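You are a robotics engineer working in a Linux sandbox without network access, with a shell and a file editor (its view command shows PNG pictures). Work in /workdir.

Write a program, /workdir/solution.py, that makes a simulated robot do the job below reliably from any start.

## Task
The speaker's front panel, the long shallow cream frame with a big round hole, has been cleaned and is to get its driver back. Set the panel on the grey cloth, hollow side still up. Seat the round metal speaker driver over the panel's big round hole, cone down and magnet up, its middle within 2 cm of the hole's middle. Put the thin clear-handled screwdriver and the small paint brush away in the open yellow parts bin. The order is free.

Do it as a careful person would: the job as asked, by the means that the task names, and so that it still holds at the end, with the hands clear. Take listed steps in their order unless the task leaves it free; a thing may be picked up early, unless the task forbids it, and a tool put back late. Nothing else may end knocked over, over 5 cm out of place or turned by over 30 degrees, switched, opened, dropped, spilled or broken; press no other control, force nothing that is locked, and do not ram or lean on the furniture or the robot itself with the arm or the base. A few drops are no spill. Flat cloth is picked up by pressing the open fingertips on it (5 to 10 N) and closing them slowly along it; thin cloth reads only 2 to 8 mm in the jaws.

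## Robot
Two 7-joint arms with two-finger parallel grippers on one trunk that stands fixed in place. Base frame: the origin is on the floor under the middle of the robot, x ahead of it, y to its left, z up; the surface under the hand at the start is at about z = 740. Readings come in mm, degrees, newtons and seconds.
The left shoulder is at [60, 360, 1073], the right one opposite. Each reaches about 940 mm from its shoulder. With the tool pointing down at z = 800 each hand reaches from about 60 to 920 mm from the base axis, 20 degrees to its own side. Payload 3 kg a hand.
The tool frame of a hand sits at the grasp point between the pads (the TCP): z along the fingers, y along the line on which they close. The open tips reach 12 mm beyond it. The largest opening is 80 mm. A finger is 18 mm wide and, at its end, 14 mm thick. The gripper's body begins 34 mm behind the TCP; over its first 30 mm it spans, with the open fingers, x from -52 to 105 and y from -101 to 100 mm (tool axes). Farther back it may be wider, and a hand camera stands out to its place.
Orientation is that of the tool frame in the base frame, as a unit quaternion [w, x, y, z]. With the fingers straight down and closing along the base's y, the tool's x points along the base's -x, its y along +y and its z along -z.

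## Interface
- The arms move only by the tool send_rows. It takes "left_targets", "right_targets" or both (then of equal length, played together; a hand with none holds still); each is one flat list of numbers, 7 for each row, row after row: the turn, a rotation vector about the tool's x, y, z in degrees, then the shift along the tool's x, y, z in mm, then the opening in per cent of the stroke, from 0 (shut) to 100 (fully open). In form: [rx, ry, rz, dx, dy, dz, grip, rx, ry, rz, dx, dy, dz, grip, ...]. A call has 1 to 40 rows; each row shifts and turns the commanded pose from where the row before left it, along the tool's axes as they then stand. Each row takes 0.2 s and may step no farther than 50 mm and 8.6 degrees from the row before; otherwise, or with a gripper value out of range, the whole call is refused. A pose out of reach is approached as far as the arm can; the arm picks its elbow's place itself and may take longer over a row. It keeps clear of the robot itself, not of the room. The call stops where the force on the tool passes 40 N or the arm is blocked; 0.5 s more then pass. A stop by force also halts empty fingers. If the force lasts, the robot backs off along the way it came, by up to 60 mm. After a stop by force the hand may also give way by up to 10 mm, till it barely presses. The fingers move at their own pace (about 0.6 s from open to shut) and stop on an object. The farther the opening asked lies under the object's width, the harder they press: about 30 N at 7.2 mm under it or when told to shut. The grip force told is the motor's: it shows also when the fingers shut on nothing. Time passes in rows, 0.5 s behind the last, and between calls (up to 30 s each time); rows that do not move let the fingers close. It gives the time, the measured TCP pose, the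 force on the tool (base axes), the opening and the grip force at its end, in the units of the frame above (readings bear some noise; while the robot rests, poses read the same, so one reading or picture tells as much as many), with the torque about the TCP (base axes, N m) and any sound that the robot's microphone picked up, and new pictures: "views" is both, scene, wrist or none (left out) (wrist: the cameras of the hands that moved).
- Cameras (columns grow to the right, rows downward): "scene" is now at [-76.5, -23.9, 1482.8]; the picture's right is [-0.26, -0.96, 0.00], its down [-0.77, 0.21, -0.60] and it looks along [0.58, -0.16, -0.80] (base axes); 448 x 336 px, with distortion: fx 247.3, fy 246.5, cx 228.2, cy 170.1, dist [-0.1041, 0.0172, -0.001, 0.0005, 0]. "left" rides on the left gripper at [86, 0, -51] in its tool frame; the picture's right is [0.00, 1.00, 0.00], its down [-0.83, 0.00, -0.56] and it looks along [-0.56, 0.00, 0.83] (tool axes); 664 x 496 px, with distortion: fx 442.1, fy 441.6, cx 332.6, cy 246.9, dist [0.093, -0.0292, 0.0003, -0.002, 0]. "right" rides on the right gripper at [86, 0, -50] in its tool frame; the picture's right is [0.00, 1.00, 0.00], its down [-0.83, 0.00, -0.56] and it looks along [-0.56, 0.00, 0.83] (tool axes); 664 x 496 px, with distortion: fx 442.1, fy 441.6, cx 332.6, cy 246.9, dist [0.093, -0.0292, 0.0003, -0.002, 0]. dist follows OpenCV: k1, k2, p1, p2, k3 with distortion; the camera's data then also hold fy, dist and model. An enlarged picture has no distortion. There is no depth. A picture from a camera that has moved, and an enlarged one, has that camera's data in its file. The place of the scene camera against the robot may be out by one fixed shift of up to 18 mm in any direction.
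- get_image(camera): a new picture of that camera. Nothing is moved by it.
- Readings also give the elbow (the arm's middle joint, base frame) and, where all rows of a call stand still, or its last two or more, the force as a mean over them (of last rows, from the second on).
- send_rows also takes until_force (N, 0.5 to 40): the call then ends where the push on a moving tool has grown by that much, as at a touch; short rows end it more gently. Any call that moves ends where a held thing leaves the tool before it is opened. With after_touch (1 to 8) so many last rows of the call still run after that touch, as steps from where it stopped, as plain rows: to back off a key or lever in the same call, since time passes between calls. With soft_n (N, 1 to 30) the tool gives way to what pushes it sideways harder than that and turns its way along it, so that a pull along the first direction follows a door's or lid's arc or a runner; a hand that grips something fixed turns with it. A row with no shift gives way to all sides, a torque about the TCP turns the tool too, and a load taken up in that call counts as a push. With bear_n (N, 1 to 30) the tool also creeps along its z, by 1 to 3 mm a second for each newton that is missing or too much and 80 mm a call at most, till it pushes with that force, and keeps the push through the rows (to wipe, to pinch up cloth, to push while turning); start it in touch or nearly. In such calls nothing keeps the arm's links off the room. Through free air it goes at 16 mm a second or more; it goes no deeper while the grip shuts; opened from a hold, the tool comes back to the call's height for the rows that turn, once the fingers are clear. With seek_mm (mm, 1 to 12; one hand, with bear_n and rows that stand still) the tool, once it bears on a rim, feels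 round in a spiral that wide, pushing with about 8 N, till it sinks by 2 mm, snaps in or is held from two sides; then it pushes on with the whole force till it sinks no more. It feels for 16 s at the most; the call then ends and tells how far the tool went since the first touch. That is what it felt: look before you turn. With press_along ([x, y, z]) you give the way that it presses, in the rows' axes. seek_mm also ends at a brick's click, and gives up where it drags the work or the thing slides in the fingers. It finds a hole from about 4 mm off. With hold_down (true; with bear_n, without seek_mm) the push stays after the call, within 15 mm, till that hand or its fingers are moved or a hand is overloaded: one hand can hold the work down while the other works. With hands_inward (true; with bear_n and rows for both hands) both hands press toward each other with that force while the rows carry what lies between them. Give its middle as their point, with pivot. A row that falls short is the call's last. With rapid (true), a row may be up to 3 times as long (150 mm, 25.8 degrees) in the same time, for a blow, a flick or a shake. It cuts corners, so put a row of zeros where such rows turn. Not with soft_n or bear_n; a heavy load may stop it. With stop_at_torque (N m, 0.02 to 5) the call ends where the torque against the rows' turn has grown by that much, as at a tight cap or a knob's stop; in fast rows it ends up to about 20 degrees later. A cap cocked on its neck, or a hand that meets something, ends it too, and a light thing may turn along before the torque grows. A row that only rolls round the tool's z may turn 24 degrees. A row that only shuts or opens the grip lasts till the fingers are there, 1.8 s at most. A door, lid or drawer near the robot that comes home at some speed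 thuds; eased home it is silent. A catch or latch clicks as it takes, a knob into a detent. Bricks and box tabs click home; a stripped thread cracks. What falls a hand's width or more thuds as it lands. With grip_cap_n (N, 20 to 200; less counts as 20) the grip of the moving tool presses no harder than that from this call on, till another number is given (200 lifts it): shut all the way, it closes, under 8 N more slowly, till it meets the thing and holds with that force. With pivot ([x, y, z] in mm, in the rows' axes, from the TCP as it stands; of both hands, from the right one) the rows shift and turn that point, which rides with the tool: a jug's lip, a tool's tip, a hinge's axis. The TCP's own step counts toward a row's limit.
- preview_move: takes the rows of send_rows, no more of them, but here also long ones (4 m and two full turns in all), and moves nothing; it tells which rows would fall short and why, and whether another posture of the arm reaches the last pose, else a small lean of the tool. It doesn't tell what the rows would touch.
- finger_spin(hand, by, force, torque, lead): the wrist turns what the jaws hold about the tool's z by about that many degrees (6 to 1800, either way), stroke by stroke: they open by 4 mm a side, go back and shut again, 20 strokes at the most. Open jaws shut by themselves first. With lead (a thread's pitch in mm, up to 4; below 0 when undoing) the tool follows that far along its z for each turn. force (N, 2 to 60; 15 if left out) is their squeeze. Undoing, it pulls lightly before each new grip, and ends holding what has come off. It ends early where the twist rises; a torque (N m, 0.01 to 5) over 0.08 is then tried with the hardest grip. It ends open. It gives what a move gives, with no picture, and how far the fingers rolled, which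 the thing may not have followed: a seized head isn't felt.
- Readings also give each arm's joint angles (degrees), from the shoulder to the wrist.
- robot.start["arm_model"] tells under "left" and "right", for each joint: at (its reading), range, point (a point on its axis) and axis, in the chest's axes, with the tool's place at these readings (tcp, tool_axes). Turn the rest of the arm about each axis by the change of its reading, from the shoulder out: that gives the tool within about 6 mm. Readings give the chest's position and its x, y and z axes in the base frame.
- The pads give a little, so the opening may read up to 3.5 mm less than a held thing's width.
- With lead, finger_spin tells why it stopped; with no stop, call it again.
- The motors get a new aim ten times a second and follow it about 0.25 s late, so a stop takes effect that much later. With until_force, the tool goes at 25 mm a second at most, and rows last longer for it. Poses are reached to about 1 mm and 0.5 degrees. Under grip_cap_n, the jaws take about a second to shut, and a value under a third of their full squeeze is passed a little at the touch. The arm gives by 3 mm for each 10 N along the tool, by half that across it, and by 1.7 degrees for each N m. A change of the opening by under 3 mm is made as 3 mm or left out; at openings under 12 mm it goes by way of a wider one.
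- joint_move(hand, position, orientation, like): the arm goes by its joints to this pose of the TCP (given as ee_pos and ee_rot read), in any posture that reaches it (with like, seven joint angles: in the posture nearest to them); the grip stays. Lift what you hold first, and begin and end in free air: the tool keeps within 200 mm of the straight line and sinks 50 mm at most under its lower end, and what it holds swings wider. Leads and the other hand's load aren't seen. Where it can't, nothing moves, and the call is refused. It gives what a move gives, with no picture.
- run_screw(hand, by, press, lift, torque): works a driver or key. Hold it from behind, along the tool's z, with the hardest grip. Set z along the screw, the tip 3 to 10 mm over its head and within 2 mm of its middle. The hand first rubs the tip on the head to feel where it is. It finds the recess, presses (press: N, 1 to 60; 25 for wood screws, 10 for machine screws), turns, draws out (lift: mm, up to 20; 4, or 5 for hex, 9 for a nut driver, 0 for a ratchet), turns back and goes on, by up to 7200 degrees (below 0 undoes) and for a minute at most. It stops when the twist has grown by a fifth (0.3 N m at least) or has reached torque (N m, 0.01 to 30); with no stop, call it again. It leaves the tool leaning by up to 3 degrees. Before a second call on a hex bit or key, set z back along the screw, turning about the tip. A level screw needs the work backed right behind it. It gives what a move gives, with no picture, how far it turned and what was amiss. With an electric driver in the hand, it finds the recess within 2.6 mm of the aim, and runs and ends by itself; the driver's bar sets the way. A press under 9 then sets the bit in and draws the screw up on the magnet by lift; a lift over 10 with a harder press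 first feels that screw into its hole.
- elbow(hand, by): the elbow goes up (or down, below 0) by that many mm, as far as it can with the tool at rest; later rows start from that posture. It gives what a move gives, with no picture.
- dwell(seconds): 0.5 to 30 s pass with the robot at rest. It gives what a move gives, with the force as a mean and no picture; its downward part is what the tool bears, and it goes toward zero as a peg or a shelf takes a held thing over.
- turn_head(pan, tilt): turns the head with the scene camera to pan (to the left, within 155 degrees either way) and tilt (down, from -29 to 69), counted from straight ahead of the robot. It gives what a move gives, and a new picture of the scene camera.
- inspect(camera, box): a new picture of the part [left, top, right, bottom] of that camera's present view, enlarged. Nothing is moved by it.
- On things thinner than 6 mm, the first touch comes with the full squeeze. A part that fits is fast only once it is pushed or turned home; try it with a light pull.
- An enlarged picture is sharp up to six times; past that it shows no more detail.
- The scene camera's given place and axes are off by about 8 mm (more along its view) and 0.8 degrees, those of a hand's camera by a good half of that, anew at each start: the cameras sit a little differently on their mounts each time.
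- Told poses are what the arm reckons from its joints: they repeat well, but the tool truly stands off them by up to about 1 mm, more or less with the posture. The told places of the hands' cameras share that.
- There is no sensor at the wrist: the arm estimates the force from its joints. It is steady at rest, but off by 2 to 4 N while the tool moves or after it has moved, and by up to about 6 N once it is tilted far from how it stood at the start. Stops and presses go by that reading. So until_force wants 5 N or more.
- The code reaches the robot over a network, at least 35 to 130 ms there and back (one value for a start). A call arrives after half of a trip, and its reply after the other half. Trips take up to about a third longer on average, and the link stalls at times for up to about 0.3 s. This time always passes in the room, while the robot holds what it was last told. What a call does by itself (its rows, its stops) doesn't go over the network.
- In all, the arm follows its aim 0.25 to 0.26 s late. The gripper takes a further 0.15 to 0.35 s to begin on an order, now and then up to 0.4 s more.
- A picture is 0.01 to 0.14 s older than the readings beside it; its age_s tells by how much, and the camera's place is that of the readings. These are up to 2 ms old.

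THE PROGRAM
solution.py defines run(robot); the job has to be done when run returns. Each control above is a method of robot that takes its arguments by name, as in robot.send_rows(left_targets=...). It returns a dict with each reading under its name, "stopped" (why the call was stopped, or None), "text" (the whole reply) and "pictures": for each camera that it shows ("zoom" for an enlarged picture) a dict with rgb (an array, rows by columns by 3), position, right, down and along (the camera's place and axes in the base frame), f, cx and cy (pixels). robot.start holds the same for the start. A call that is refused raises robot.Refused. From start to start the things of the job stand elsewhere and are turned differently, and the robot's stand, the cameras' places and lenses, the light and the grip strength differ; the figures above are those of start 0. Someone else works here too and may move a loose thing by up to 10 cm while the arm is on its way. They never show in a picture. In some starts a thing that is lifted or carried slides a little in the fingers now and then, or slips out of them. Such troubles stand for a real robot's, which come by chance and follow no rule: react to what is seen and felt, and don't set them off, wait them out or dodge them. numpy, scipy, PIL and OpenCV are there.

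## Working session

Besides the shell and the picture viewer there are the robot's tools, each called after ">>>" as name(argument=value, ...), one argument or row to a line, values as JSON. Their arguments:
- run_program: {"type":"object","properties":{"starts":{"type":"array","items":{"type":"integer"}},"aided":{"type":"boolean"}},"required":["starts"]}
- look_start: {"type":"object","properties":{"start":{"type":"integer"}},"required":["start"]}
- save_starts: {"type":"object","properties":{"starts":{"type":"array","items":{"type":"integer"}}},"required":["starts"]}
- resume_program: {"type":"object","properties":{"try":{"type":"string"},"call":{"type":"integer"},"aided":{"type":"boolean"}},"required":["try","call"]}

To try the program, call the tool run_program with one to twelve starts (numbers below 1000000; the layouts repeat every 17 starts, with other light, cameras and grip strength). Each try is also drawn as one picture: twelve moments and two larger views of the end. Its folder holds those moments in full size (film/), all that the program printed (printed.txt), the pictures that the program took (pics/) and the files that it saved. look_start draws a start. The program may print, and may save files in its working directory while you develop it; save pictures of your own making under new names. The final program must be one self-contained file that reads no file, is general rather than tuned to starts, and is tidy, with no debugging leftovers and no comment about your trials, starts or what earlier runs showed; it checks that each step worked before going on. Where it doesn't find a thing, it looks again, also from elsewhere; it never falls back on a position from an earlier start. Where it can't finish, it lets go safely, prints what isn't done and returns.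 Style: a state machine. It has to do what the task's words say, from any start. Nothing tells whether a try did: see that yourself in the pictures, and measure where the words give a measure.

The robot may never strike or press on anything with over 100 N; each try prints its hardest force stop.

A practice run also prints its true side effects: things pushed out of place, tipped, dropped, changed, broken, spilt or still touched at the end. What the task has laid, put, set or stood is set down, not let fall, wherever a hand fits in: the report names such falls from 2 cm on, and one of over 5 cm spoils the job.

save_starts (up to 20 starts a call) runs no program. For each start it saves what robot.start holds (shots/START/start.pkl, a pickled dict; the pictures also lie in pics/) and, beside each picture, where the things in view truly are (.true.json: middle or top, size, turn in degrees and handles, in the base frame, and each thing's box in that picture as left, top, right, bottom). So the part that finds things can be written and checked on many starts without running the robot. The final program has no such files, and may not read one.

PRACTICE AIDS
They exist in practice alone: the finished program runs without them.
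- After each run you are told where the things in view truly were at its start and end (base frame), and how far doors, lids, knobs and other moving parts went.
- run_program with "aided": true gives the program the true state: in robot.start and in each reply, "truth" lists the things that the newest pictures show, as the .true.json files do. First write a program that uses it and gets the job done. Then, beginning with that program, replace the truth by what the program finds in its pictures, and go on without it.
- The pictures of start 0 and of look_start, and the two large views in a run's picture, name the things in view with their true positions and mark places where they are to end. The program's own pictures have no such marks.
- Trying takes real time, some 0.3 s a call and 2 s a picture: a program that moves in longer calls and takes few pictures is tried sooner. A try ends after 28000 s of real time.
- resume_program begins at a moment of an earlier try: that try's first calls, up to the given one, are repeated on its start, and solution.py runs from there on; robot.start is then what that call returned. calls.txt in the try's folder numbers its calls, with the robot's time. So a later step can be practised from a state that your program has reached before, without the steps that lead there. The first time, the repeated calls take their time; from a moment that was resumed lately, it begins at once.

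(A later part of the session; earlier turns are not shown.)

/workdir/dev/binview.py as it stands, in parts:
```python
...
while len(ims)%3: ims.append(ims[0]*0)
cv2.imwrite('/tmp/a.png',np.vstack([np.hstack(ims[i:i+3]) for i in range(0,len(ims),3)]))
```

>>> run_program(
  starts=[100,101,102,103,104,105,106,107,108,109,110,111],
)

```text
start 100: the program ran to its end; ended at 315 s after 152 calls; force stops 0; side effects: none; picture: runs/022_start100/film.png
truly, at the start (base frame, mm): speaker front panel middle [425.0, -340.0, 773.0], turned -90.0 degrees; grey cleaning cloth middle [416.0, 141.0, 742.0], its own corners [[297.0, 288.0, 743.0], [288.0, 8.0, 741.0], [529.0, -3.0, 743.0], [537.0, 277.0, 743.0]], 100% lying open; speaker driver middle [437.0, -166.0, 764.0], turned -139.0 degrees; front panel driver seat top [433.0, -340.0, 752.0], turned -90.0 degrees; clear tester screwdriver middle [442.0, -53.0, 745.0], turned 140.0 degrees; yellow parts bin middle [749.0, 202.0, 802.0], turned 168.0 degrees; small paint brush middle [721.0, 437.0, 745.0], turned -28.0 degrees; memory stick cap middle [580.0, -226.0, 746.0], turned -41.0 degrees; black memory stick middle [594.0, -210.0, 746.0], turned -41.0 degrees; yellow charger board middle [580.0, -316.0, 751.0], turned -153.0 degrees; yellow speaker cabinet middle [744.0, -118.0, 797.0], turned -84.0 degrees; tan tone board middle [626.0, -295.0, 748.0], turned -137.0 degrees; maroon cover plate middle [635.0, -370.0, 746.0], turned -180.0 degrees; brown amplifier board middle [704.0, -313.0, 746.0], turned -122.0 degrees; small volume board middle [587.0, -415.0, 748.0], turned -177.0 degrees; driver screw middle [524.0, -58.0, 742.0], turned 103.0 degrees
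truly, at the end (base frame, mm): speaker front panel middle [417.0, 140.0, 777.0], turned -3.0 degrees; grey cleaning cloth middle [416.0, 141.0, 742.0], its own corners [[297.0, 288.0, 743.0], [288.0, 8.0, 741.0], [529.0, -3.0, 743.0], [537.0, 277.0, 743.0]], 100% lying open; speaker driver middle [418.0, 149.0, 781.0], turned -94.0 degrees; front panel driver seat top [418.0, 148.0, 756.0], turned -3.0 degrees; yellow parts bin middle [749.0, 202.0, 802.0], turned 168.0 degrees; small paint brush middle [751.0, 207.0, 796.0], turned 167.0 degrees; tall subwoofer bass knob middle [677.0, 619.0, 945.0], turned to 0.0 degrees (shut 0.0, open 270.0); soldering iron middle [414.0, 628.0, 752.0], turned -120.0 degrees; multimeter range dial middle [528.0, 514.0, 771.0], turned to 0.0 degrees (shut 0.0, open 338.0); red test probe middle [364.0, 523.0, 747.0], turned -52.0 degrees; soldering iron plug middle [547.0, 721.0, 782.0], turned -138.0 degrees; digital multimeter middle [531.0, 514.0, 754.0], turned -99.0 degrees; red test lead middle [356.0, 444.0, 743.0]; dusty relay board middle [560.0, -531.0, 753.0], turned -30.0 degrees; black test lead middle [360.0, 418.0, 742.0]; black power strip middle [572.0, 735.0, 755.0], turned -138.0 degrees
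truly, parts that move: tall subwoofer bass knob turns from 0 (shut) to 270 (open) degrees: 0 at the start, 0 to 0 on the way, 0 at the end; multimeter range dial turns from 0 (shut) to 338 (open) degrees: 0 at the start, 0 to 0 on the way, 0 at the end
Lift, driver: it has slid in the fingers
Lift, driver: it has slipped out of the fingers
All done.

start 101: the program ran to its end; ended at 292 s after 149 calls; force stops 0; side effects: none; picture: runs/022_start101/film.png
truly, at the start (base frame, mm): speaker front panel middle [447.0, -369.0, 773.0], turned 94.0 degrees; grey cleaning cloth middle [466.0, 91.0, 742.0], its own corners [[347.0, 238.0, 743.0], [338.0, -42.0, 741.0], [579.0, -53.0, 743.0], [587.0, 227.0, 743.0]], 100% lying open; speaker driver middle [473.0, -230.0, 764.0], turned 89.0 degrees; front panel driver seat top [439.0, -370.0, 752.0], turned 94.0 degrees; clear tester screwdriver middle [492.0, -103.0, 745.0], turned 140.0 degrees; yellow parts bin middle [800.0, 48.0, 802.0], turned 173.0 degrees; small paint brush middle [841.0, 329.0, 745.0], turned 154.0 degrees; yellow charger board middle [630.0, -366.0, 751.0], turned -153.0 degrees; memory stick cap middle [630.0, -276.0, 746.0], turned -41.0 degrees; tan tone board middle [676.0, -345.0, 748.0], turned -137.0 degrees; maroon cover plate middle [685.0, -420.0, 746.0], turned -180.0 degrees; tall subwoofer bass knob middle [727.0, 569.0, 945.0], turned to 0.0 degrees (shut 0.0, open 270.0); black memory stick middle [644.0, -260.0, 746.0], turned -41.0 degrees; small volume board middle [637.0, -465.0, 748.0], turned -177.0 degrees
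truly, at the end (base frame, mm): speaker front panel middle [467.0, 91.0, 777.0], turned -3.0 degrees; grey cleaning cloth middle [466.0, 91.0, 742.0], its own corners [[347.0, 238.0, 743.0], [338.0, -42.0, 741.0], [579.0, -53.0, 743.0], [587.0, 227.0, 743.0]], 100% lying open; speaker driver middle [467.0, 101.0, 781.0], turned 88.0 degrees; front panel driver seat top [467.0, 99.0, 756.0], turned -3.0 degrees; clear tester screwdriver middle [796.0, 56.0, 749.0], turned 90.0 degrees; yellow parts bin middle [797.0, 48.0, 802.0], turned 174.0 degrees; small paint brush middle [802.0, 51.0, 805.0], turned -5.0 degrees; tall subwoofer bass knob middle [727.0, 569.0, 945.0], turned to 0.0 degrees (shut 0.0, open 270.0); soldering iron middle [464.0, 578.0, 752.0], turned -120.0 degrees; red test probe middle [414.0, 473.0, 747.0], turned -52.0 degrees; soldering iron plug middle [597.0, 671.0, 782.0], turned -138.0 degrees; multimeter range dial middle [578.0, 464.0, 771.0], turned to 0.0 degrees (shut 0.0, open 338.0); soldering iron rest middle [465.0, 765.0, 759.0], turned -90.0 degrees; dusty relay board middle [610.0, -581.0, 753.0], turned -30.0 degrees; red test lead middle [406.0, 394.0, 743.0]; digital multimeter middle [581.0, 464.0, 754.0], turned -99.0 degrees
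truly, parts that move: tall subwoofer bass knob turns from 0 (shut) to 270 (open) degrees: 0 at the start, 0 to 0 on the way, 0 at the end; multimeter range dial turns from 0 (shut) to 338 (open) degrees: 0 at the start, 0 to 0 on the way, 0 at the end
All done.

start 102: the program ran to its end; ended at 319 s after 164 calls; force stops 0; side effects: none; picture: runs/022_start102/film.png
truly, at the start (base frame, mm): speaker front panel middle [475.0, -340.0, 773.0], turned -90.0 degrees; grey cleaning cloth middle [466.0, 141.0, 742.0], its own corners [[347.0, 288.0, 743.0], [338.0, 8.0, 741.0], [579.0, -3.0, 743.0], [587.0, 277.0, 743.0]], 100% lying open; speaker driver middle [477.0, -192.0, 764.0], turned -84.0 degrees; front panel driver seat top [483.0, -340.0, 752.0], turned -90.0 degrees; clear tester screwdriver middle [492.0, -53.0, 745.0], turned 140.0 degrees; yellow parts bin middle [806.0, 108.0, 802.0], turned 44.0 degrees; small paint brush middle [861.0, 350.0, 745.0], turned 96.0 degrees; memory stick cap middle [630.0, -226.0, 746.0], turned -41.0 degrees; yellow charger board middle [630.0, -316.0, 751.0], turned -153.0 degrees; black memory stick middle [644.0, -210.0, 746.0], turned -41.0 degrees; tan tone board middle [676.0, -295.0, 748.0], turned -137.0 degrees; driver screw middle [574.0, -58.0, 742.0], turned 103.0 degrees; driver screw middle [591.0, -44.0, 742.0], turned 48.0 degrees; driver screw middle [571.0, -26.0, 742.0], turned -77.0 degrees; small volume board middle [637.0, -415.0, 748.0], turned -177.0 degrees; maroon cover plate middle [685.0, -370.0, 746.0], turned -180.0 degrees
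truly, at the end (base frame, mm): speaker front panel middle [466.0, 140.0, 777.0], turned -3.0 degrees; grey cleaning cloth middle [466.0, 140.0, 742.0], its own corners [[346.0, 287.0, 743.0], [338.0, 8.0, 741.0], [578.0, -3.0, 743.0], [586.0, 277.0, 743.0]], 100% lying open; speaker driver middle [468.0, 147.0, 781.0], turned -94.0 degrees; front panel driver seat top [467.0, 148.0, 756.0], turned -3.0 degrees; yellow parts bin middle [806.0, 108.0, 802.0], turned 44.0 degrees; small paint brush middle [809.0, 107.0, 798.0], turned 44.0 degrees; tall subwoofer bass knob middle [727.0, 619.0, 945.0], turned to 0.0 degrees (shut 0.0, open 270.0); soldering iron middle [464.0, 628.0, 752.0], turned -120.0 degrees; red test probe middle [414.0, 523.0, 747.0], turned -52.0 degrees; multimeter range dial middle [578.0, 514.0, 771.0], turned to 0.0 degrees (shut 0.0, open 338.0); red test lead middle [406.0, 444.0, 743.0]; soldering iron plug middle [597.0, 721.0, 782.0], turned -138.0 degrees; digital multimeter middle [581.0, 514.0, 754.0], turned -99.0 degrees; black test lead middle [410.0, 418.0, 742.0]; soldering iron cord middle [445.0, 550.0, 696.0]; dusty relay board middle [610.0, -531.0, 753.0], turned -30.0 degrees
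truly, parts that move: tall subwoofer bass knob turns from 0 (shut) to 270 (open) degrees: 0 at the start, 0 to 0 on the way, 0 at the end; multimeter range dial turns from 0 (shut) to 338 (open) degrees: 0 at the start, 0 to 0 on the way, 0 at the end
All done.

start 103: the program ran to its end; ended at 356 s after 185 calls; force stops 0; side effects: none; picture: runs/022_start103/film.png
truly, at the start (base frame, mm): speaker front panel middle [425.0, -340.0, 773.0], turned -90.0 degrees; grey cleaning cloth middle [416.0, 141.0, 742.0], its own corners [[297.0, 288.0, 743.0], [288.0, 8.0, 741.0], [529.0, -3.0, 743.0], [537.0, 278.0, 743.0]], 100% lying open; speaker driver middle [373.0, -182.0, 764.0], turned -90.0 degrees; front panel driver seat top [433.0, -340.0, 752.0], turned -90.0 degrees; clear tester screwdriver middle [442.0, -53.0, 745.0], turned 140.0 degrees; yellow parts bin middle [752.0, 102.0, 802.0], turned 126.0 degrees; small paint brush middle [775.0, 315.0, 745.0], turned -153.0 degrees; yellow charger board middle [580.0, -315.0, 751.0], turned -153.0 degrees; maroon cover plate middle [635.0, -370.0, 746.0], turned -180.0 degrees; tan tone board middle [626.0, -295.0, 748.0], turned -137.0 degrees; memory stick cap middle [580.0, -226.0, 746.0], turned -41.0 degrees; small volume board middle [587.0, -415.0, 748.0], turned -177.0 degrees; yellow speaker cabinet middle [744.0, -118.0, 797.0], turned -84.0 degrees; driver screw middle [541.0, -29.0, 742.0], turned 173.0 degrees; black memory stick middle [595.0, -210.0, 746.0], turned -41.0 degrees; driver screw middle [541.0, -44.0, 742.0], turned 48.0 degrees
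truly, at the end (base frame, mm): speaker front panel middle [415.0, 140.0, 777.0], turned -3.0 degrees; grey cleaning cloth middle [416.0, 141.0, 742.0], its own corners [[297.0, 288.0, 743.0], [288.0, 8.0, 741.0], [529.0, -3.0, 743.0], [537.0, 278.0, 743.0]], 100% lying open; speaker driver middle [416.0, 149.0, 781.0], turned 86.0 degrees; front panel driver seat top [416.0, 148.0, 756.0], turned -3.0 degrees; yellow parts bin middle [752.0, 102.0, 802.0], turned 126.0 degrees; small paint brush middle [757.0, 105.0, 796.0], turned 126.0 degrees; tall subwoofer bass knob middle [677.0, 619.0, 945.0], turned to 0.0 degrees (shut 0.0, open 270.0); soldering iron middle [414.0, 628.0, 752.0], turned -120.0 degrees; multimeter range dial middle [528.0, 514.0, 771.0], turned to 0.0 degrees (shut 0.0, open 338.0); red test probe middle [364.0, 523.0, 747.0], turned -52.0 degrees; soldering iron plug middle [547.0, 721.0, 782.0], turned -138.0 degrees; digital multimeter middle [530.0, 514.0, 754.0], turned -99.0 degrees; red test lead middle [355.0, 444.0, 743.0]; dusty relay board middle [560.0, -531.0, 753.0], turned -30.0 degrees; black test lead middle [360.0, 418.0, 742.0]; black power strip middle [572.0, 735.0, 755.0], turned -138.0 degrees
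truly, parts that move: tall subwoofer bass knob turns from 0 (shut) to 270 (open) degrees: 0 at the start, 0 to 0 on the way, 0 at the end; multimeter range dial turns from 0 (shut) to 338 (open) degrees: 0 at the start, 0 to 0 on the way, 0 at the end
Lift, brush: it has slipped out of the fingers
Lift, panel: it has slid in the fingers
All done.

start 104: the program ran to its end; ended at 281 s after 141 calls; force stops 0; side effects: clear tester screwdriver was let fall 2 cm into its place; picture: runs/022_start104/film.png
truly, at the start (base frame, mm): speaker front panel middle [375.0, -440.0, 773.0], turned -90.0 degrees; grey cleaning cloth middle [366.0, 41.0, 742.0], its own corners [[247.0, 188.0, 743.0], [238.0, -92.0, 741.0], [479.0, -103.0, 743.0], [487.0, 177.0, 743.0]], 100% lying open; speaker driver middle [353.0, -288.0, 764.0], turned 19.0 degrees; front panel driver seat top [383.0, -440.0, 752.0], turned -90.0 degrees; clear tester screwdriver middle [392.0, -153.0, 745.0], turned 140.0 degrees; yellow parts bin middle [647.0, 35.0, 802.0], turned -173.0 degrees; small paint brush middle [415.0, 231.0, 745.0], turned -3.0 degrees; driver screw middle [471.0, -126.0, 742.0], turned -77.0 degrees; driver screw middle [491.0, -129.0, 742.0], turned 173.0 degrees; driver screw middle [491.0, -144.0, 742.0], turned 48.0 degrees; black test probe middle [339.0, 280.0, 747.0], turned -83.0 degrees; driver screw middle [474.0, -158.0, 742.0], turned 103.0 degrees; yellow charger board middle [530.0, -416.0, 751.0], turned -153.0 degrees
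truly, at the end (base frame, mm): speaker front panel middle [365.0, 40.0, 777.0], turned -3.0 degrees; grey cleaning cloth middle [366.0, 41.0, 742.0], its own corners [[247.0, 188.0, 743.0], [238.0, -92.0, 741.0], [479.0, -103.0, 743.0], [487.0, 177.0, 743.0]], 100% lying open; speaker driver middle [366.0, 50.0, 781.0], turned -4.0 degrees; front panel driver seat top [366.0, 48.0, 756.0], turned -3.0 degrees; yellow parts bin middle [647.0, 35.0, 802.0], turned -173.0 degrees; small paint brush middle [648.0, 41.0, 798.0], turned 8.0 degrees; tall subwoofer bass knob middle [627.0, 519.0, 945.0], turned to 0.0 degrees (shut 0.0, open 270.0); soldering iron plug middle [497.0, 621.0, 782.0], turned -138.0 degrees; soldering iron middle [364.0, 528.0, 752.0], turned -120.0 degrees; black power strip middle [522.0, 635.0, 755.0], turned -138.0 degrees; dusty relay board middle [510.0, -631.0, 753.0], turned -30.0 degrees; soldering iron rest middle [365.0, 715.0, 759.0], turned -90.0 degrees; clear display window middle [781.0, 615.0, 991.0], turned -50.0 degrees; copper wire loop middle [527.0, -557.0, 742.0], turned -90.0 degrees; multimeter range dial middle [478.0, 414.0, 771.0], turned to 0.0 degrees (shut 0.0, open 338.0); small volume board middle [537.0, -515.0, 748.0], turned -177.0 degrees
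truly, parts that move: tall subwoofer bass knob turns from 0 (shut) to 270 (open) degrees: 0 at the start, 0 to 0 on the way, 0 at the end; multimeter range dial turns from 0 (shut) to 338 (open) degrees: 0 at the start, 0 to 0 on the way, 0 at the end
All done.

start 105: the program ran to its end; ended at 266 s after 137 calls; force stops 0; side effects: none; picture: runs/022_start105/film.png
truly, at the start (base frame, mm): speaker front panel middle [475.0, -340.0, 773.0], turned -90.0 degrees; grey cleaning cloth middle [466.0, 141.0, 742.0], its own corners [[347.0, 288.0, 743.0], [338.0, 8.0, 741.0], [579.0, -3.0, 743.0], [587.0, 277.0, 743.0]], 100% lying open; speaker driver middle [440.0, -191.0, 764.0], turned 141.0 degrees; front panel driver seat top [483.0, -340.0, 752.0], turned -90.0 degrees; clear tester screwdriver middle [492.0, -53.0, 745.0], turned 140.0 degrees; yellow parts bin middle [773.0, 136.0, 802.0], turned 177.0 degrees; small paint brush middle [713.0, 365.0, 745.0], turned 116.0 degrees; yellow charger board middle [630.0, -316.0, 751.0], turned -153.0 degrees; maroon cover plate middle [685.0, -370.0, 746.0], turned -180.0 degrees; tan tone board middle [676.0, -295.0, 748.0], turned -137.0 degrees; small volume board middle [637.0, -415.0, 748.0], turned -177.0 degrees; memory stick cap middle [630.0, -226.0, 746.0], turned -41.0 degrees; black memory stick middle [644.0, -210.0, 746.0], turned -41.0 degrees; copper wire loop middle [627.0, -457.0, 742.0], turned -90.0 degrees; brown amplifier board middle [754.0, -313.0, 746.0], turned -122.0 degrees; brown board chip middle [672.0, -476.0, 741.0], turned -30.0 degrees
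truly, at the end (base frame, mm): speaker front panel middle [467.0, 139.0, 777.0], turned -3.0 degrees; grey cleaning cloth middle [466.0, 141.0, 742.0], its own corners [[347.0, 288.0, 743.0], [338.0, 8.0, 741.0], [579.0, -3.0, 743.0], [587.0, 277.0, 743.0]], 100% lying open; speaker driver middle [468.0, 149.0, 781.0], turned 176.0 degrees; front panel driver seat top [467.0, 147.0, 756.0], turned -3.0 degrees; yellow parts bin middle [773.0, 136.0, 802.0], turned 177.0 degrees; small paint brush middle [775.0, 140.0, 798.0], turned -3.0 degrees; tall subwoofer bass knob middle [727.0, 619.0, 945.0], turned to 0.0 degrees (shut 0.0, open 270.0); soldering iron middle [464.0, 628.0, 752.0], turned -120.0 degrees; red test probe middle [414.0, 523.0, 747.0], turned -52.0 degrees; multimeter range dial middle [578.0, 514.0, 771.0], turned to 0.0 degrees (shut 0.0, open 338.0); red test lead middle [406.0, 444.0, 743.0]; soldering iron plug middle [597.0, 721.0, 782.0], turned -138.0 degrees; digital multimeter middle [581.0, 514.0, 754.0], turned -99.0 degrees; black test lead middle [410.0, 418.0, 742.0]; soldering iron cord middle [445.0, 550.0, 696.0]; black test probe middle [439.0, 380.0, 747.0], turned -83.0 degrees
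truly, parts that move: tall subwoofer bass knob turns from 0 (shut) to 270 (open) degrees: 0 at the start, 0 to 0 on the way, 0 at the end; multimeter range dial turns from 0 (shut) to 338 (open) degrees: 0 at the start, 0 to 0 on the way, 0 at the end
All done.

start 106: the program ran to its end; ended at 354 s after 178 calls; force stops 0; side effects: none; picture: runs/022_start106/film.png
truly, at the start (base frame, mm): speaker front panel middle [475.0, -440.0, 773.0], turned -90.0 degrees; grey cleaning cloth middle [466.0, 41.0, 742.0], its own corners [[347.0, 188.0, 743.0], [338.0, -92.0, 741.0], [579.0, -103.0, 743.0], [587.0, 178.0, 743.0]], 100% lying open; speaker driver middle [408.0, -291.0, 764.0], turned -38.0 degrees; front panel driver seat top [483.0, -440.0, 752.0], turned -90.0 degrees; clear tester screwdriver middle [492.0, -153.0, 745.0], turned 140.0 degrees; yellow parts bin middle [807.0, -8.0, 802.0], turned -178.0 degrees; small paint brush middle [846.0, 286.0, 745.0], turned 74.0 degrees; driver screw middle [591.0, -129.0, 742.0], turned 173.0 degrees; driver screw middle [571.0, -126.0, 742.0], turned -77.0 degrees; driver screw middle [591.0, -144.0, 742.0], turned 48.0 degrees; driver screw middle [574.0, -158.0, 742.0], turned 103.0 degrees; yellow speaker cabinet middle [794.0, -218.0, 797.0], turned -84.0 degrees; memory stick cap middle [630.0, -326.0, 746.0], turned -41.0 degrees; black memory stick middle [645.0, -310.0, 746.0], turned -41.0 degrees; yellow charger board middle [630.0, -415.0, 751.0], turned -153.0 degrees; tan tone board middle [676.0, -395.0, 748.0], turned -137.0 degrees
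truly, at the end (base frame, mm): speaker front panel middle [467.0, 40.0, 777.0], turned -3.0 degrees; grey cleaning cloth middle [467.0, 41.0, 742.0], its own corners [[346.0, 188.0, 743.0], [340.0, -92.0, 741.0], [580.0, -102.0, 743.0], [587.0, 179.0, 743.0]], 100% lying open; speaker driver middle [468.0, 49.0, 781.0], turned -3.0 degrees; front panel driver seat top [468.0, 48.0, 756.0], turned -3.0 degrees; clear tester screwdriver middle [808.0, -15.0, 749.0], turned -90.0 degrees; yellow parts bin middle [807.0, -8.0, 802.0], turned -178.0 degrees; small paint brush middle [807.0, -4.0, 796.0], turned -179.0 degrees; tall subwoofer bass knob middle [727.0, 519.0, 945.0], turned to 0.0 degrees (shut 0.0, open 270.0); soldering iron middle [464.0, 528.0, 752.0], turned -120.0 degrees; soldering iron plug middle [597.0, 621.0, 782.0], turned -138.0 degrees; soldering iron rest middle [465.0, 715.0, 759.0], turned -90.0 degrees; red test probe middle [414.0, 423.0, 747.0], turned -52.0 degrees; brass wool tip cleaner middle [475.0, 805.0, 753.0], turned -90.0 degrees; black power strip middle [622.0, 635.0, 755.0], turned -138.0 degrees; dusty relay board middle [610.0, -631.0, 753.0], turned -30.0 degrees; multimeter range dial middle [578.0, 414.0, 771.0], turned to 0.0 degrees (shut 0.0, open 338.0)
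truly, parts that move: tall subwoofer bass knob turns from 0 (shut) to 270 (open) degrees: 0 at the start, 0 to 0 on the way, 0 at the end; multimeter range dial turns from 0 (shut) to 338 (open) degrees: 0 at the start, 0 to 0 on the way, 0 at the end
All done.

start 107: the program ran to its end; ended at 264 s after 131 calls; force stops 0; side effects: none; picture: runs/022_start107/film.png
truly, at the start (base frame, mm): speaker front panel middle [425.0, -440.0, 773.0], turned -90.0 degrees; grey cleaning cloth middle [416.0, 41.0, 742.0], its own corners [[297.0, 188.0, 743.0], [288.0, -92.0, 741.0], [529.0, -103.0, 743.0], [537.0, 178.0, 743.0]], 100% lying open; speaker driver middle [444.0, -296.0, 764.0], turned -42.0 degrees; front panel driver seat top [433.0, -440.0, 752.0], turned -90.0 degrees; clear tester screwdriver middle [442.0, -153.0, 745.0], turned 140.0 degrees; yellow parts bin middle [698.0, 6.0, 802.0], turned -68.0 degrees; small paint brush middle [817.0, 240.0, 745.0], turned 126.0 degrees; memory stick cap middle [580.0, -326.0, 746.0], turned -41.0 degrees; yellow charger board middle [580.0, -415.0, 751.0], turned -153.0 degrees; black memory stick middle [595.0, -310.0, 746.0], turned -41.0 degrees; tan tone board middle [626.0, -395.0, 748.0], turned -137.0 degrees; maroon cover plate middle [635.0, -470.0, 746.0], turned -180.0 degrees; small volume board middle [587.0, -515.0, 748.0], turned -177.0 degrees; driver screw middle [524.0, -158.0, 742.0], turned 103.0 degrees; yellow speaker cabinet middle [744.0, -218.0, 797.0], turned -84.0 degrees; driver screw middle [541.0, -144.0, 742.0], turned 48.0 degrees
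truly, at the end (base frame, mm): speaker front panel middle [427.0, 41.0, 777.0], turned -10.0 degrees; grey cleaning cloth middle [416.0, 41.0, 742.0], its own corners [[297.0, 188.0, 743.0], [288.0, -92.0, 741.0], [529.0, -103.0, 743.0], [537.0, 178.0, 743.0]], 100% lying open; speaker driver middle [429.0, 50.0, 781.0], turned -7.0 degrees; front panel driver seat top [429.0, 49.0, 756.0], turned -10.0 degrees; clear tester screwdriver middle [685.0, 19.0, 749.0], turned 77.0 degrees; yellow parts bin middle [698.0, 6.0, 802.0], turned -68.0 degrees; small paint brush middle [694.0, 6.0, 798.0], turned 112.0 degrees; tall subwoofer bass knob middle [677.0, 519.0, 945.0], turned to 0.0 degrees (shut 0.0, open 270.0); soldering iron plug middle [547.0, 621.0, 782.0], turned -138.0 degrees; soldering iron middle [414.0, 528.0, 752.0], turned -120.0 degrees; soldering iron rest middle [415.0, 715.0, 759.0], turned -90.0 degrees; black power strip middle [572.0, 635.0, 755.0], turned -138.0 degrees; dusty relay board middle [560.0, -631.0, 753.0], turned -30.0 degrees; multimeter range dial middle [528.0, 414.0, 771.0], turned to 0.0 degrees (shut 0.0, open 338.0); red test probe middle [364.0, 423.0, 747.0], turned -52.0 degrees; copper wire loop middle [577.0, -557.0, 742.0], turned -90.0 degrees
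truly, parts that move: tall subwoofer bass knob turns from 0 (shut) to 270 (open) degrees: 0 at the start, 0 to 0 on the way, 0 at the end; multimeter range dial turns from 0 (shut) to 338 (open) degrees: 0 at the start, 0 to 0 on the way, 0 at the end
Carry, screwdriver: it has slipped out of the fingers
All done.

start 108: the program ran to its end; ended at 281 s after 144 calls; force stops 0; side effects: none; picture: runs/022_start108/film.png
truly, at the start (base frame, mm): speaker front panel middle [337.0, -409.0, 773.0], turned 84.0 degrees; grey cleaning cloth middle [366.0, 91.0, 742.0], its own corners [[247.0, 238.0, 743.0], [238.0, -42.0, 741.0], [479.0, -53.0, 743.0], [487.0, 227.0, 743.0]], 100% lying open; speaker driver middle [359.0, -239.0, 764.0], turned 7.0 degrees; front panel driver seat top [329.0, -408.0, 752.0], turned 84.0 degrees; clear tester screwdriver middle [392.0, -103.0, 745.0], turned 140.0 degrees; yellow parts bin middle [648.0, 146.0, 802.0], turned 96.0 degrees; small paint brush middle [715.0, 357.0, 745.0], turned 114.0 degrees; yellow charger board middle [530.0, -366.0, 751.0], turned -153.0 degrees; memory stick cap middle [530.0, -276.0, 746.0], turned -41.0 degrees; black memory stick middle [544.0, -260.0, 746.0], turned -41.0 degrees; tan tone board middle [576.0, -345.0, 748.0], turned -137.0 degrees; maroon cover plate middle [585.0, -420.0, 746.0], turned -180.0 degrees; yellow speaker cabinet middle [694.0, -168.0, 797.0], turned -84.0 degrees; small volume board middle [537.0, -465.0, 748.0], turned -177.0 degrees; brown amplifier board middle [654.0, -363.0, 746.0], turned -122.0 degrees; copper wire loop middle [527.0, -507.0, 742.0], turned -90.0 degrees
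truly, at the end (base frame, mm): speaker front panel middle [367.0, 89.0, 777.0], turned 177.0 degrees; grey cleaning cloth middle [366.0, 91.0, 742.0], its own corners [[247.0, 238.0, 743.0], [238.0, -42.0, 741.0], [479.0, -53.0, 743.0], [487.0, 227.0, 743.0]], 100% lying open; speaker driver middle [367.0, 79.0, 781.0], turned -4.0 degrees; front panel driver seat top [366.0, 81.0, 756.0], turned 177.0 degrees; clear tester screwdriver middle [683.0, 152.0, 749.0], turned 31.0 degrees; yellow parts bin middle [648.0, 146.0, 802.0], turned 96.0 degrees; small paint brush middle [654.0, 148.0, 798.0], turned 97.0 degrees; tall subwoofer bass knob middle [627.0, 569.0, 945.0], turned to 0.0 degrees (shut 0.0, open 270.0); soldering iron plug middle [497.0, 671.0, 782.0], turned -138.0 degrees; soldering iron middle [364.0, 578.0, 752.0], turned -120.0 degrees; multimeter range dial middle [478.0, 464.0, 771.0], turned to 0.0 degrees (shut 0.0, open 338.0); dusty relay board middle [510.0, -581.0, 753.0], turned -30.0 degrees; black power strip middle [522.0, 685.0, 755.0], turned -138.0 degrees; digital multimeter middle [481.0, 464.0, 754.0], turned -99.0 degrees; clear display window middle [781.0, 665.0, 991.0], turned -50.0 degrees; red test probe middle [314.0, 473.0, 747.0], turned -52.0 degrees
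truly, parts that move: tall subwoofer bass knob turns from 0 (shut) to 270 (open) degrees: 0 at the start, 0 to 0 on the way, 0 at the end; multimeter range dial turns from 0 (shut) to 338 (open) degrees: 0 at the start, 0 to 0 on the way, 0 at the end
All done.

start 109: the program ran to its end; ended at 312 s after 144 calls; force stops 0; side effects: clear tester screwdriver was let fall 2 cm into its place; picture: runs/022_start109/film.png
truly, at the start (base frame, mm): speaker front panel middle [456.0, -414.0, 773.0], turned -91.0 degrees; grey cleaning cloth middle [466.0, 141.0, 742.0], its own corners [[347.0, 288.0, 743.0], [338.0, 8.0, 741.0], [579.0, -3.0, 743.0], [587.0, 277.0, 743.0]], 100% lying open; speaker driver middle [423.0, -210.0, 764.0], turned 79.0 degrees; front panel driver seat top [464.0, -414.0, 752.0], turned -91.0 degrees; clear tester screwdriver middle [492.0, -53.0, 745.0], turned 140.0 degrees; yellow parts bin middle [806.0, 217.0, 802.0], turned 101.0 degrees; small paint brush middle [748.0, 410.0, 745.0], turned -45.0 degrees; yellow charger board middle [630.0, -316.0, 751.0], turned -153.0 degrees; memory stick cap middle [630.0, -226.0, 746.0], turned -41.0 degrees; black memory stick middle [644.0, -210.0, 746.0], turned -41.0 degrees; tan tone board middle [676.0, -295.0, 748.0], turned -137.0 degrees; small volume board middle [637.0, -415.0, 748.0], turned -177.0 degrees; maroon cover plate middle [685.0, -370.0, 746.0], turned -180.0 degrees
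truly, at the end (base frame, mm): speaker front panel middle [466.0, 141.0, 777.0], turned -3.0 degrees; grey cleaning cloth middle [466.0, 141.0, 742.0], its own corners [[347.0, 288.0, 743.0], [338.0, 8.0, 741.0], [579.0, -3.0, 743.0], [587.0, 277.0, 743.0]], 100% lying open; speaker driver middle [467.0, 153.0, 781.0], turned 88.0 degrees; front panel driver seat top [466.0, 149.0, 756.0], turned -3.0 degrees; clear tester screwdriver middle [842.0, 221.0, 749.0], turned -6.0 degrees; yellow parts bin middle [806.0, 217.0, 802.0], turned 101.0 degrees; small paint brush middle [810.0, 217.0, 796.0], turned 100.0 degrees; tall subwoofer bass knob middle [727.0, 619.0, 945.0], turned to 0.0 degrees (shut 0.0, open 270.0); soldering iron middle [464.0, 628.0, 752.0], turned -120.0 degrees; red test probe middle [414.0, 523.0, 747.0], turned -52.0 degrees; multimeter range dial middle [578.0, 514.0, 771.0], turned to 0.0 degrees (shut 0.0, open 338.0); red test lead middle [406.0, 444.0, 743.0]; soldering iron plug middle [597.0, 721.0, 782.0], turned -138.0 degrees; digital multimeter middle [581.0, 514.0, 754.0], turned -99.0 degrees; black test lead middle [410.0, 418.0, 742.0]; soldering iron cord middle [445.0, 550.0, 696.0]
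truly, parts that move: tall subwoofer bass knob turns from 0 (shut) to 270 (open) degrees: 0 at the start, 0 to 0 on the way, 0 at the end; multimeter range dial turns from 0 (shut) to 338 (open) degrees: 0 at the start, 0 to 0 on the way, 0 at the end
All done.

start 110: the program ran to its end; ended at 354 s after 177 calls; force stops 0; side effects: none; picture: runs/022_start110/film.png
truly, at the start (base frame, mm): speaker front panel middle [475.0, -390.0, 773.0], turned -90.0 degrees; grey cleaning cloth middle [466.0, 91.0, 742.0], its own corners [[347.0, 238.0, 743.0], [338.0, -42.0, 741.0], [579.0, -53.0, 743.0], [587.0, 227.0, 743.0]], 100% lying open; speaker driver middle [490.0, -239.0, 764.0], turned 178.0 degrees; front panel driver seat top [483.0, -390.0, 752.0], turned -90.0 degrees; clear tester screwdriver middle [492.0, -103.0, 745.0], turned 140.0 degrees; yellow parts bin middle [739.0, 85.0, 802.0], turned -152.0 degrees; small paint brush middle [780.0, 433.0, 745.0], turned -168.0 degrees; black test probe middle [439.0, 330.0, 747.0], turned -83.0 degrees; black test lead middle [410.0, 368.0, 742.0]; red test lead middle [406.0, 394.0, 743.0]; red lead plug middle [534.0, 442.0, 774.0], turned -99.0 degrees; driver screw middle [571.0, -76.0, 742.0], turned -77.0 degrees; driver screw middle [591.0, -79.0, 742.0], turned 173.0 degrees; multimeter range dial middle [578.0, 464.0, 771.0], turned to 0.0 degrees (shut 0.0, open 338.0)
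truly, at the end (base frame, mm): speaker front panel middle [465.0, 90.0, 777.0], turned -3.0 degrees; grey cleaning cloth middle [466.0, 91.0, 742.0], its own corners [[347.0, 238.0, 743.0], [338.0, -42.0, 741.0], [579.0, -53.0, 743.0], [587.0, 227.0, 743.0]], 100% lying open; speaker driver middle [466.0, 99.0, 781.0], turned 178.0 degrees; front panel driver seat top [465.0, 98.0, 756.0], turned -3.0 degrees; clear tester screwdriver middle [716.0, 127.0, 749.0], turned -63.0 degrees; yellow parts bin middle [739.0, 85.0, 802.0], turned -152.0 degrees; small paint brush middle [735.0, 89.0, 798.0], turned -152.0 degrees; tall subwoofer bass knob middle [727.0, 569.0, 945.0], turned to 0.0 degrees (shut 0.0, open 270.0); soldering iron middle [464.0, 578.0, 752.0], turned -120.0 degrees; red test probe middle [414.0, 473.0, 747.0], turned -52.0 degrees; soldering iron plug middle [597.0, 671.0, 782.0], turned -138.0 degrees; multimeter range dial middle [578.0, 464.0, 771.0], turned to 0.0 degrees (shut 0.0, open 338.0); soldering iron rest middle [465.0, 765.0, 759.0], turned -90.0 degrees; dusty relay board middle [610.0, -581.0, 753.0], turned -30.0 degrees; red test lead middle [406.0, 394.0, 743.0]; digital multimeter middle [581.0, 464.0, 754.0], turned -99.0 degrees
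truly, parts that move: multimeter range dial turns from 0 (shut) to 338 (open) degrees: 0 at the start, 0 to 0 on the way, 0 at the end; tall subwoofer bass knob turns from 0 (shut) to 270 (open) degrees: 0 at the start, 0 to 0 on the way, 0 at the end
Lift, driver: it has slipped out of the fingers
Lift, driver: it has slipped out of the fingers
All done.

start 111: the program ran to its end; ended at 291 s after 141 calls; force stops 0; side effects: none; picture: runs/022_start111/film.png
truly, at the start (base frame, mm): speaker front panel middle [475.0, -390.0, 773.0], turned -90.0 degrees; grey cleaning cloth middle [466.0, 91.0, 742.0], its own corners [[347.0, 238.0, 743.0], [338.0, -42.0, 741.0], [579.0, -53.0, 743.0], [587.0, 228.0, 743.0]], 100% lying open; speaker driver middle [481.0, -241.0, 764.0], turned -25.0 degrees; front panel driver seat top [483.0, -390.0, 752.0], turned -90.0 degrees; clear tester screwdriver middle [492.0, -103.0, 745.0], turned 140.0 degrees; yellow parts bin middle [749.0, 58.0, 802.0], turned -164.0 degrees; small paint brush middle [799.0, 349.0, 745.0], turned -160.0 degrees; memory stick cap middle [630.0, -276.0, 746.0], turned -41.0 degrees; yellow charger board middle [630.0, -365.0, 751.0], turned -153.0 degrees; black memory stick middle [645.0, -260.0, 746.0], turned -41.0 degrees; tan tone board middle [676.0, -345.0, 748.0], turned -137.0 degrees; maroon cover plate middle [685.0, -420.0, 746.0], turned -180.0 degrees; small volume board middle [637.0, -465.0, 748.0], turned -177.0 degrees; black test probe middle [439.0, 330.0, 747.0], turned -83.0 degrees; driver screw middle [574.0, -108.0, 742.0], turned 103.0 degrees; copper wire loop middle [627.0, -507.0, 742.0], turned -90.0 degrees
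truly, at the end (base frame, mm): speaker front panel middle [468.0, 90.0, 777.0], turned -3.0 degrees; grey cleaning cloth middle [466.0, 91.0, 742.0], its own corners [[347.0, 238.0, 743.0], [338.0, -42.0, 741.0], [579.0, -53.0, 743.0], [587.0, 228.0, 743.0]], 100% lying open; speaker driver middle [469.0, 99.0, 781.0], turned -7.0 degrees; front panel driver seat top [468.0, 98.0, 756.0], turned -3.0 degrees; yellow parts bin middle [749.0, 58.0, 802.0], turned -164.0 degrees; small paint brush middle [750.0, 62.0, 798.0], turned 16.0 degrees; tall subwoofer bass knob middle [727.0, 569.0, 945.0], turned to 0.0 degrees (shut 0.0, open 270.0); soldering iron middle [464.0, 578.0, 752.0], turned -120.0 degrees; red test probe middle [414.0, 473.0, 747.0], turned -52.0 degrees; soldering iron plug middle [597.0, 671.0, 782.0], turned -138.0 degrees; multimeter range dial middle [578.0, 464.0, 771.0], turned to 0.0 degrees (shut 0.0, open 338.0); soldering iron rest middle [465.0, 765.0, 759.0], turned -90.0 degrees; dusty relay board middle [610.0, -581.0, 753.0], turned -30.0 degrees; red test lead middle [405.0, 394.0, 743.0]; digital multimeter middle [580.0, 464.0, 754.0], turned -99.0 degrees; black power strip middle [622.0, 685.0, 755.0], turned -138.0 degrees
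truly, parts that move: tall subwoofer bass knob turns from 0 (shut) to 270 (open) degrees: 0 at the start, 0 to 0 on the way, 0 at the end; multimeter range dial turns from 0 (shut) to 338 (open) degrees: 0 at the start, 0 to 0 on the way, 0 at the end
All done.
```

```bash
cd /workdir && ls runs/022_start100/pics | tail -6; cat > dev/finalview.py <<'E'
"""python dev/finalview.py runs/... : last look into the bin and last picture of each run"""
import sys,glob,json,cv2,numpy as np
ims=[]
for d in sys.argv[1:]:
    fs=sorted(f for f in glob.glob(d+'/pics/*.png')+glob.glob(d+'/pics/*.jpg') if 'scene' not in f)
    best=None
    for f in fs:
        im=cv2.imread(f); b,g,r=[im[...,k].astype(float)+8 for k in range(3)]
        y=(np.log(b/g)<-0.5)&(np.log(r/g)<0.45)
        if y[130:370,200:460].mean()>0.5: best=im
    a=cv2.resize(best[60:440,130:540],(300,278),interpolation=cv2.INTER_AREA); c=cv2.resize(cv2.imread(fs[-1])[60:440,160:500],(249,278),interpolation=cv2.INTER_AREA)
    im=np.hstack([a,c]); cv2.putText(im,d.split('_')[-1],(4,16),0,.6,(255,255,255),2); ims.append(im)
while len(ims)%3: ims.append(ims[0]*0)
cv2.imwrite('/tmp/a.png',np.vstack([np.hstack(ims[i:i+3]) for i in range(0,len(ims),3)]))
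E
python dev/finalview.py runs/022_*
```

```text
159_left.json
159_left.png
168_left.json
168_left.png
177_left.json
177_left.png
```

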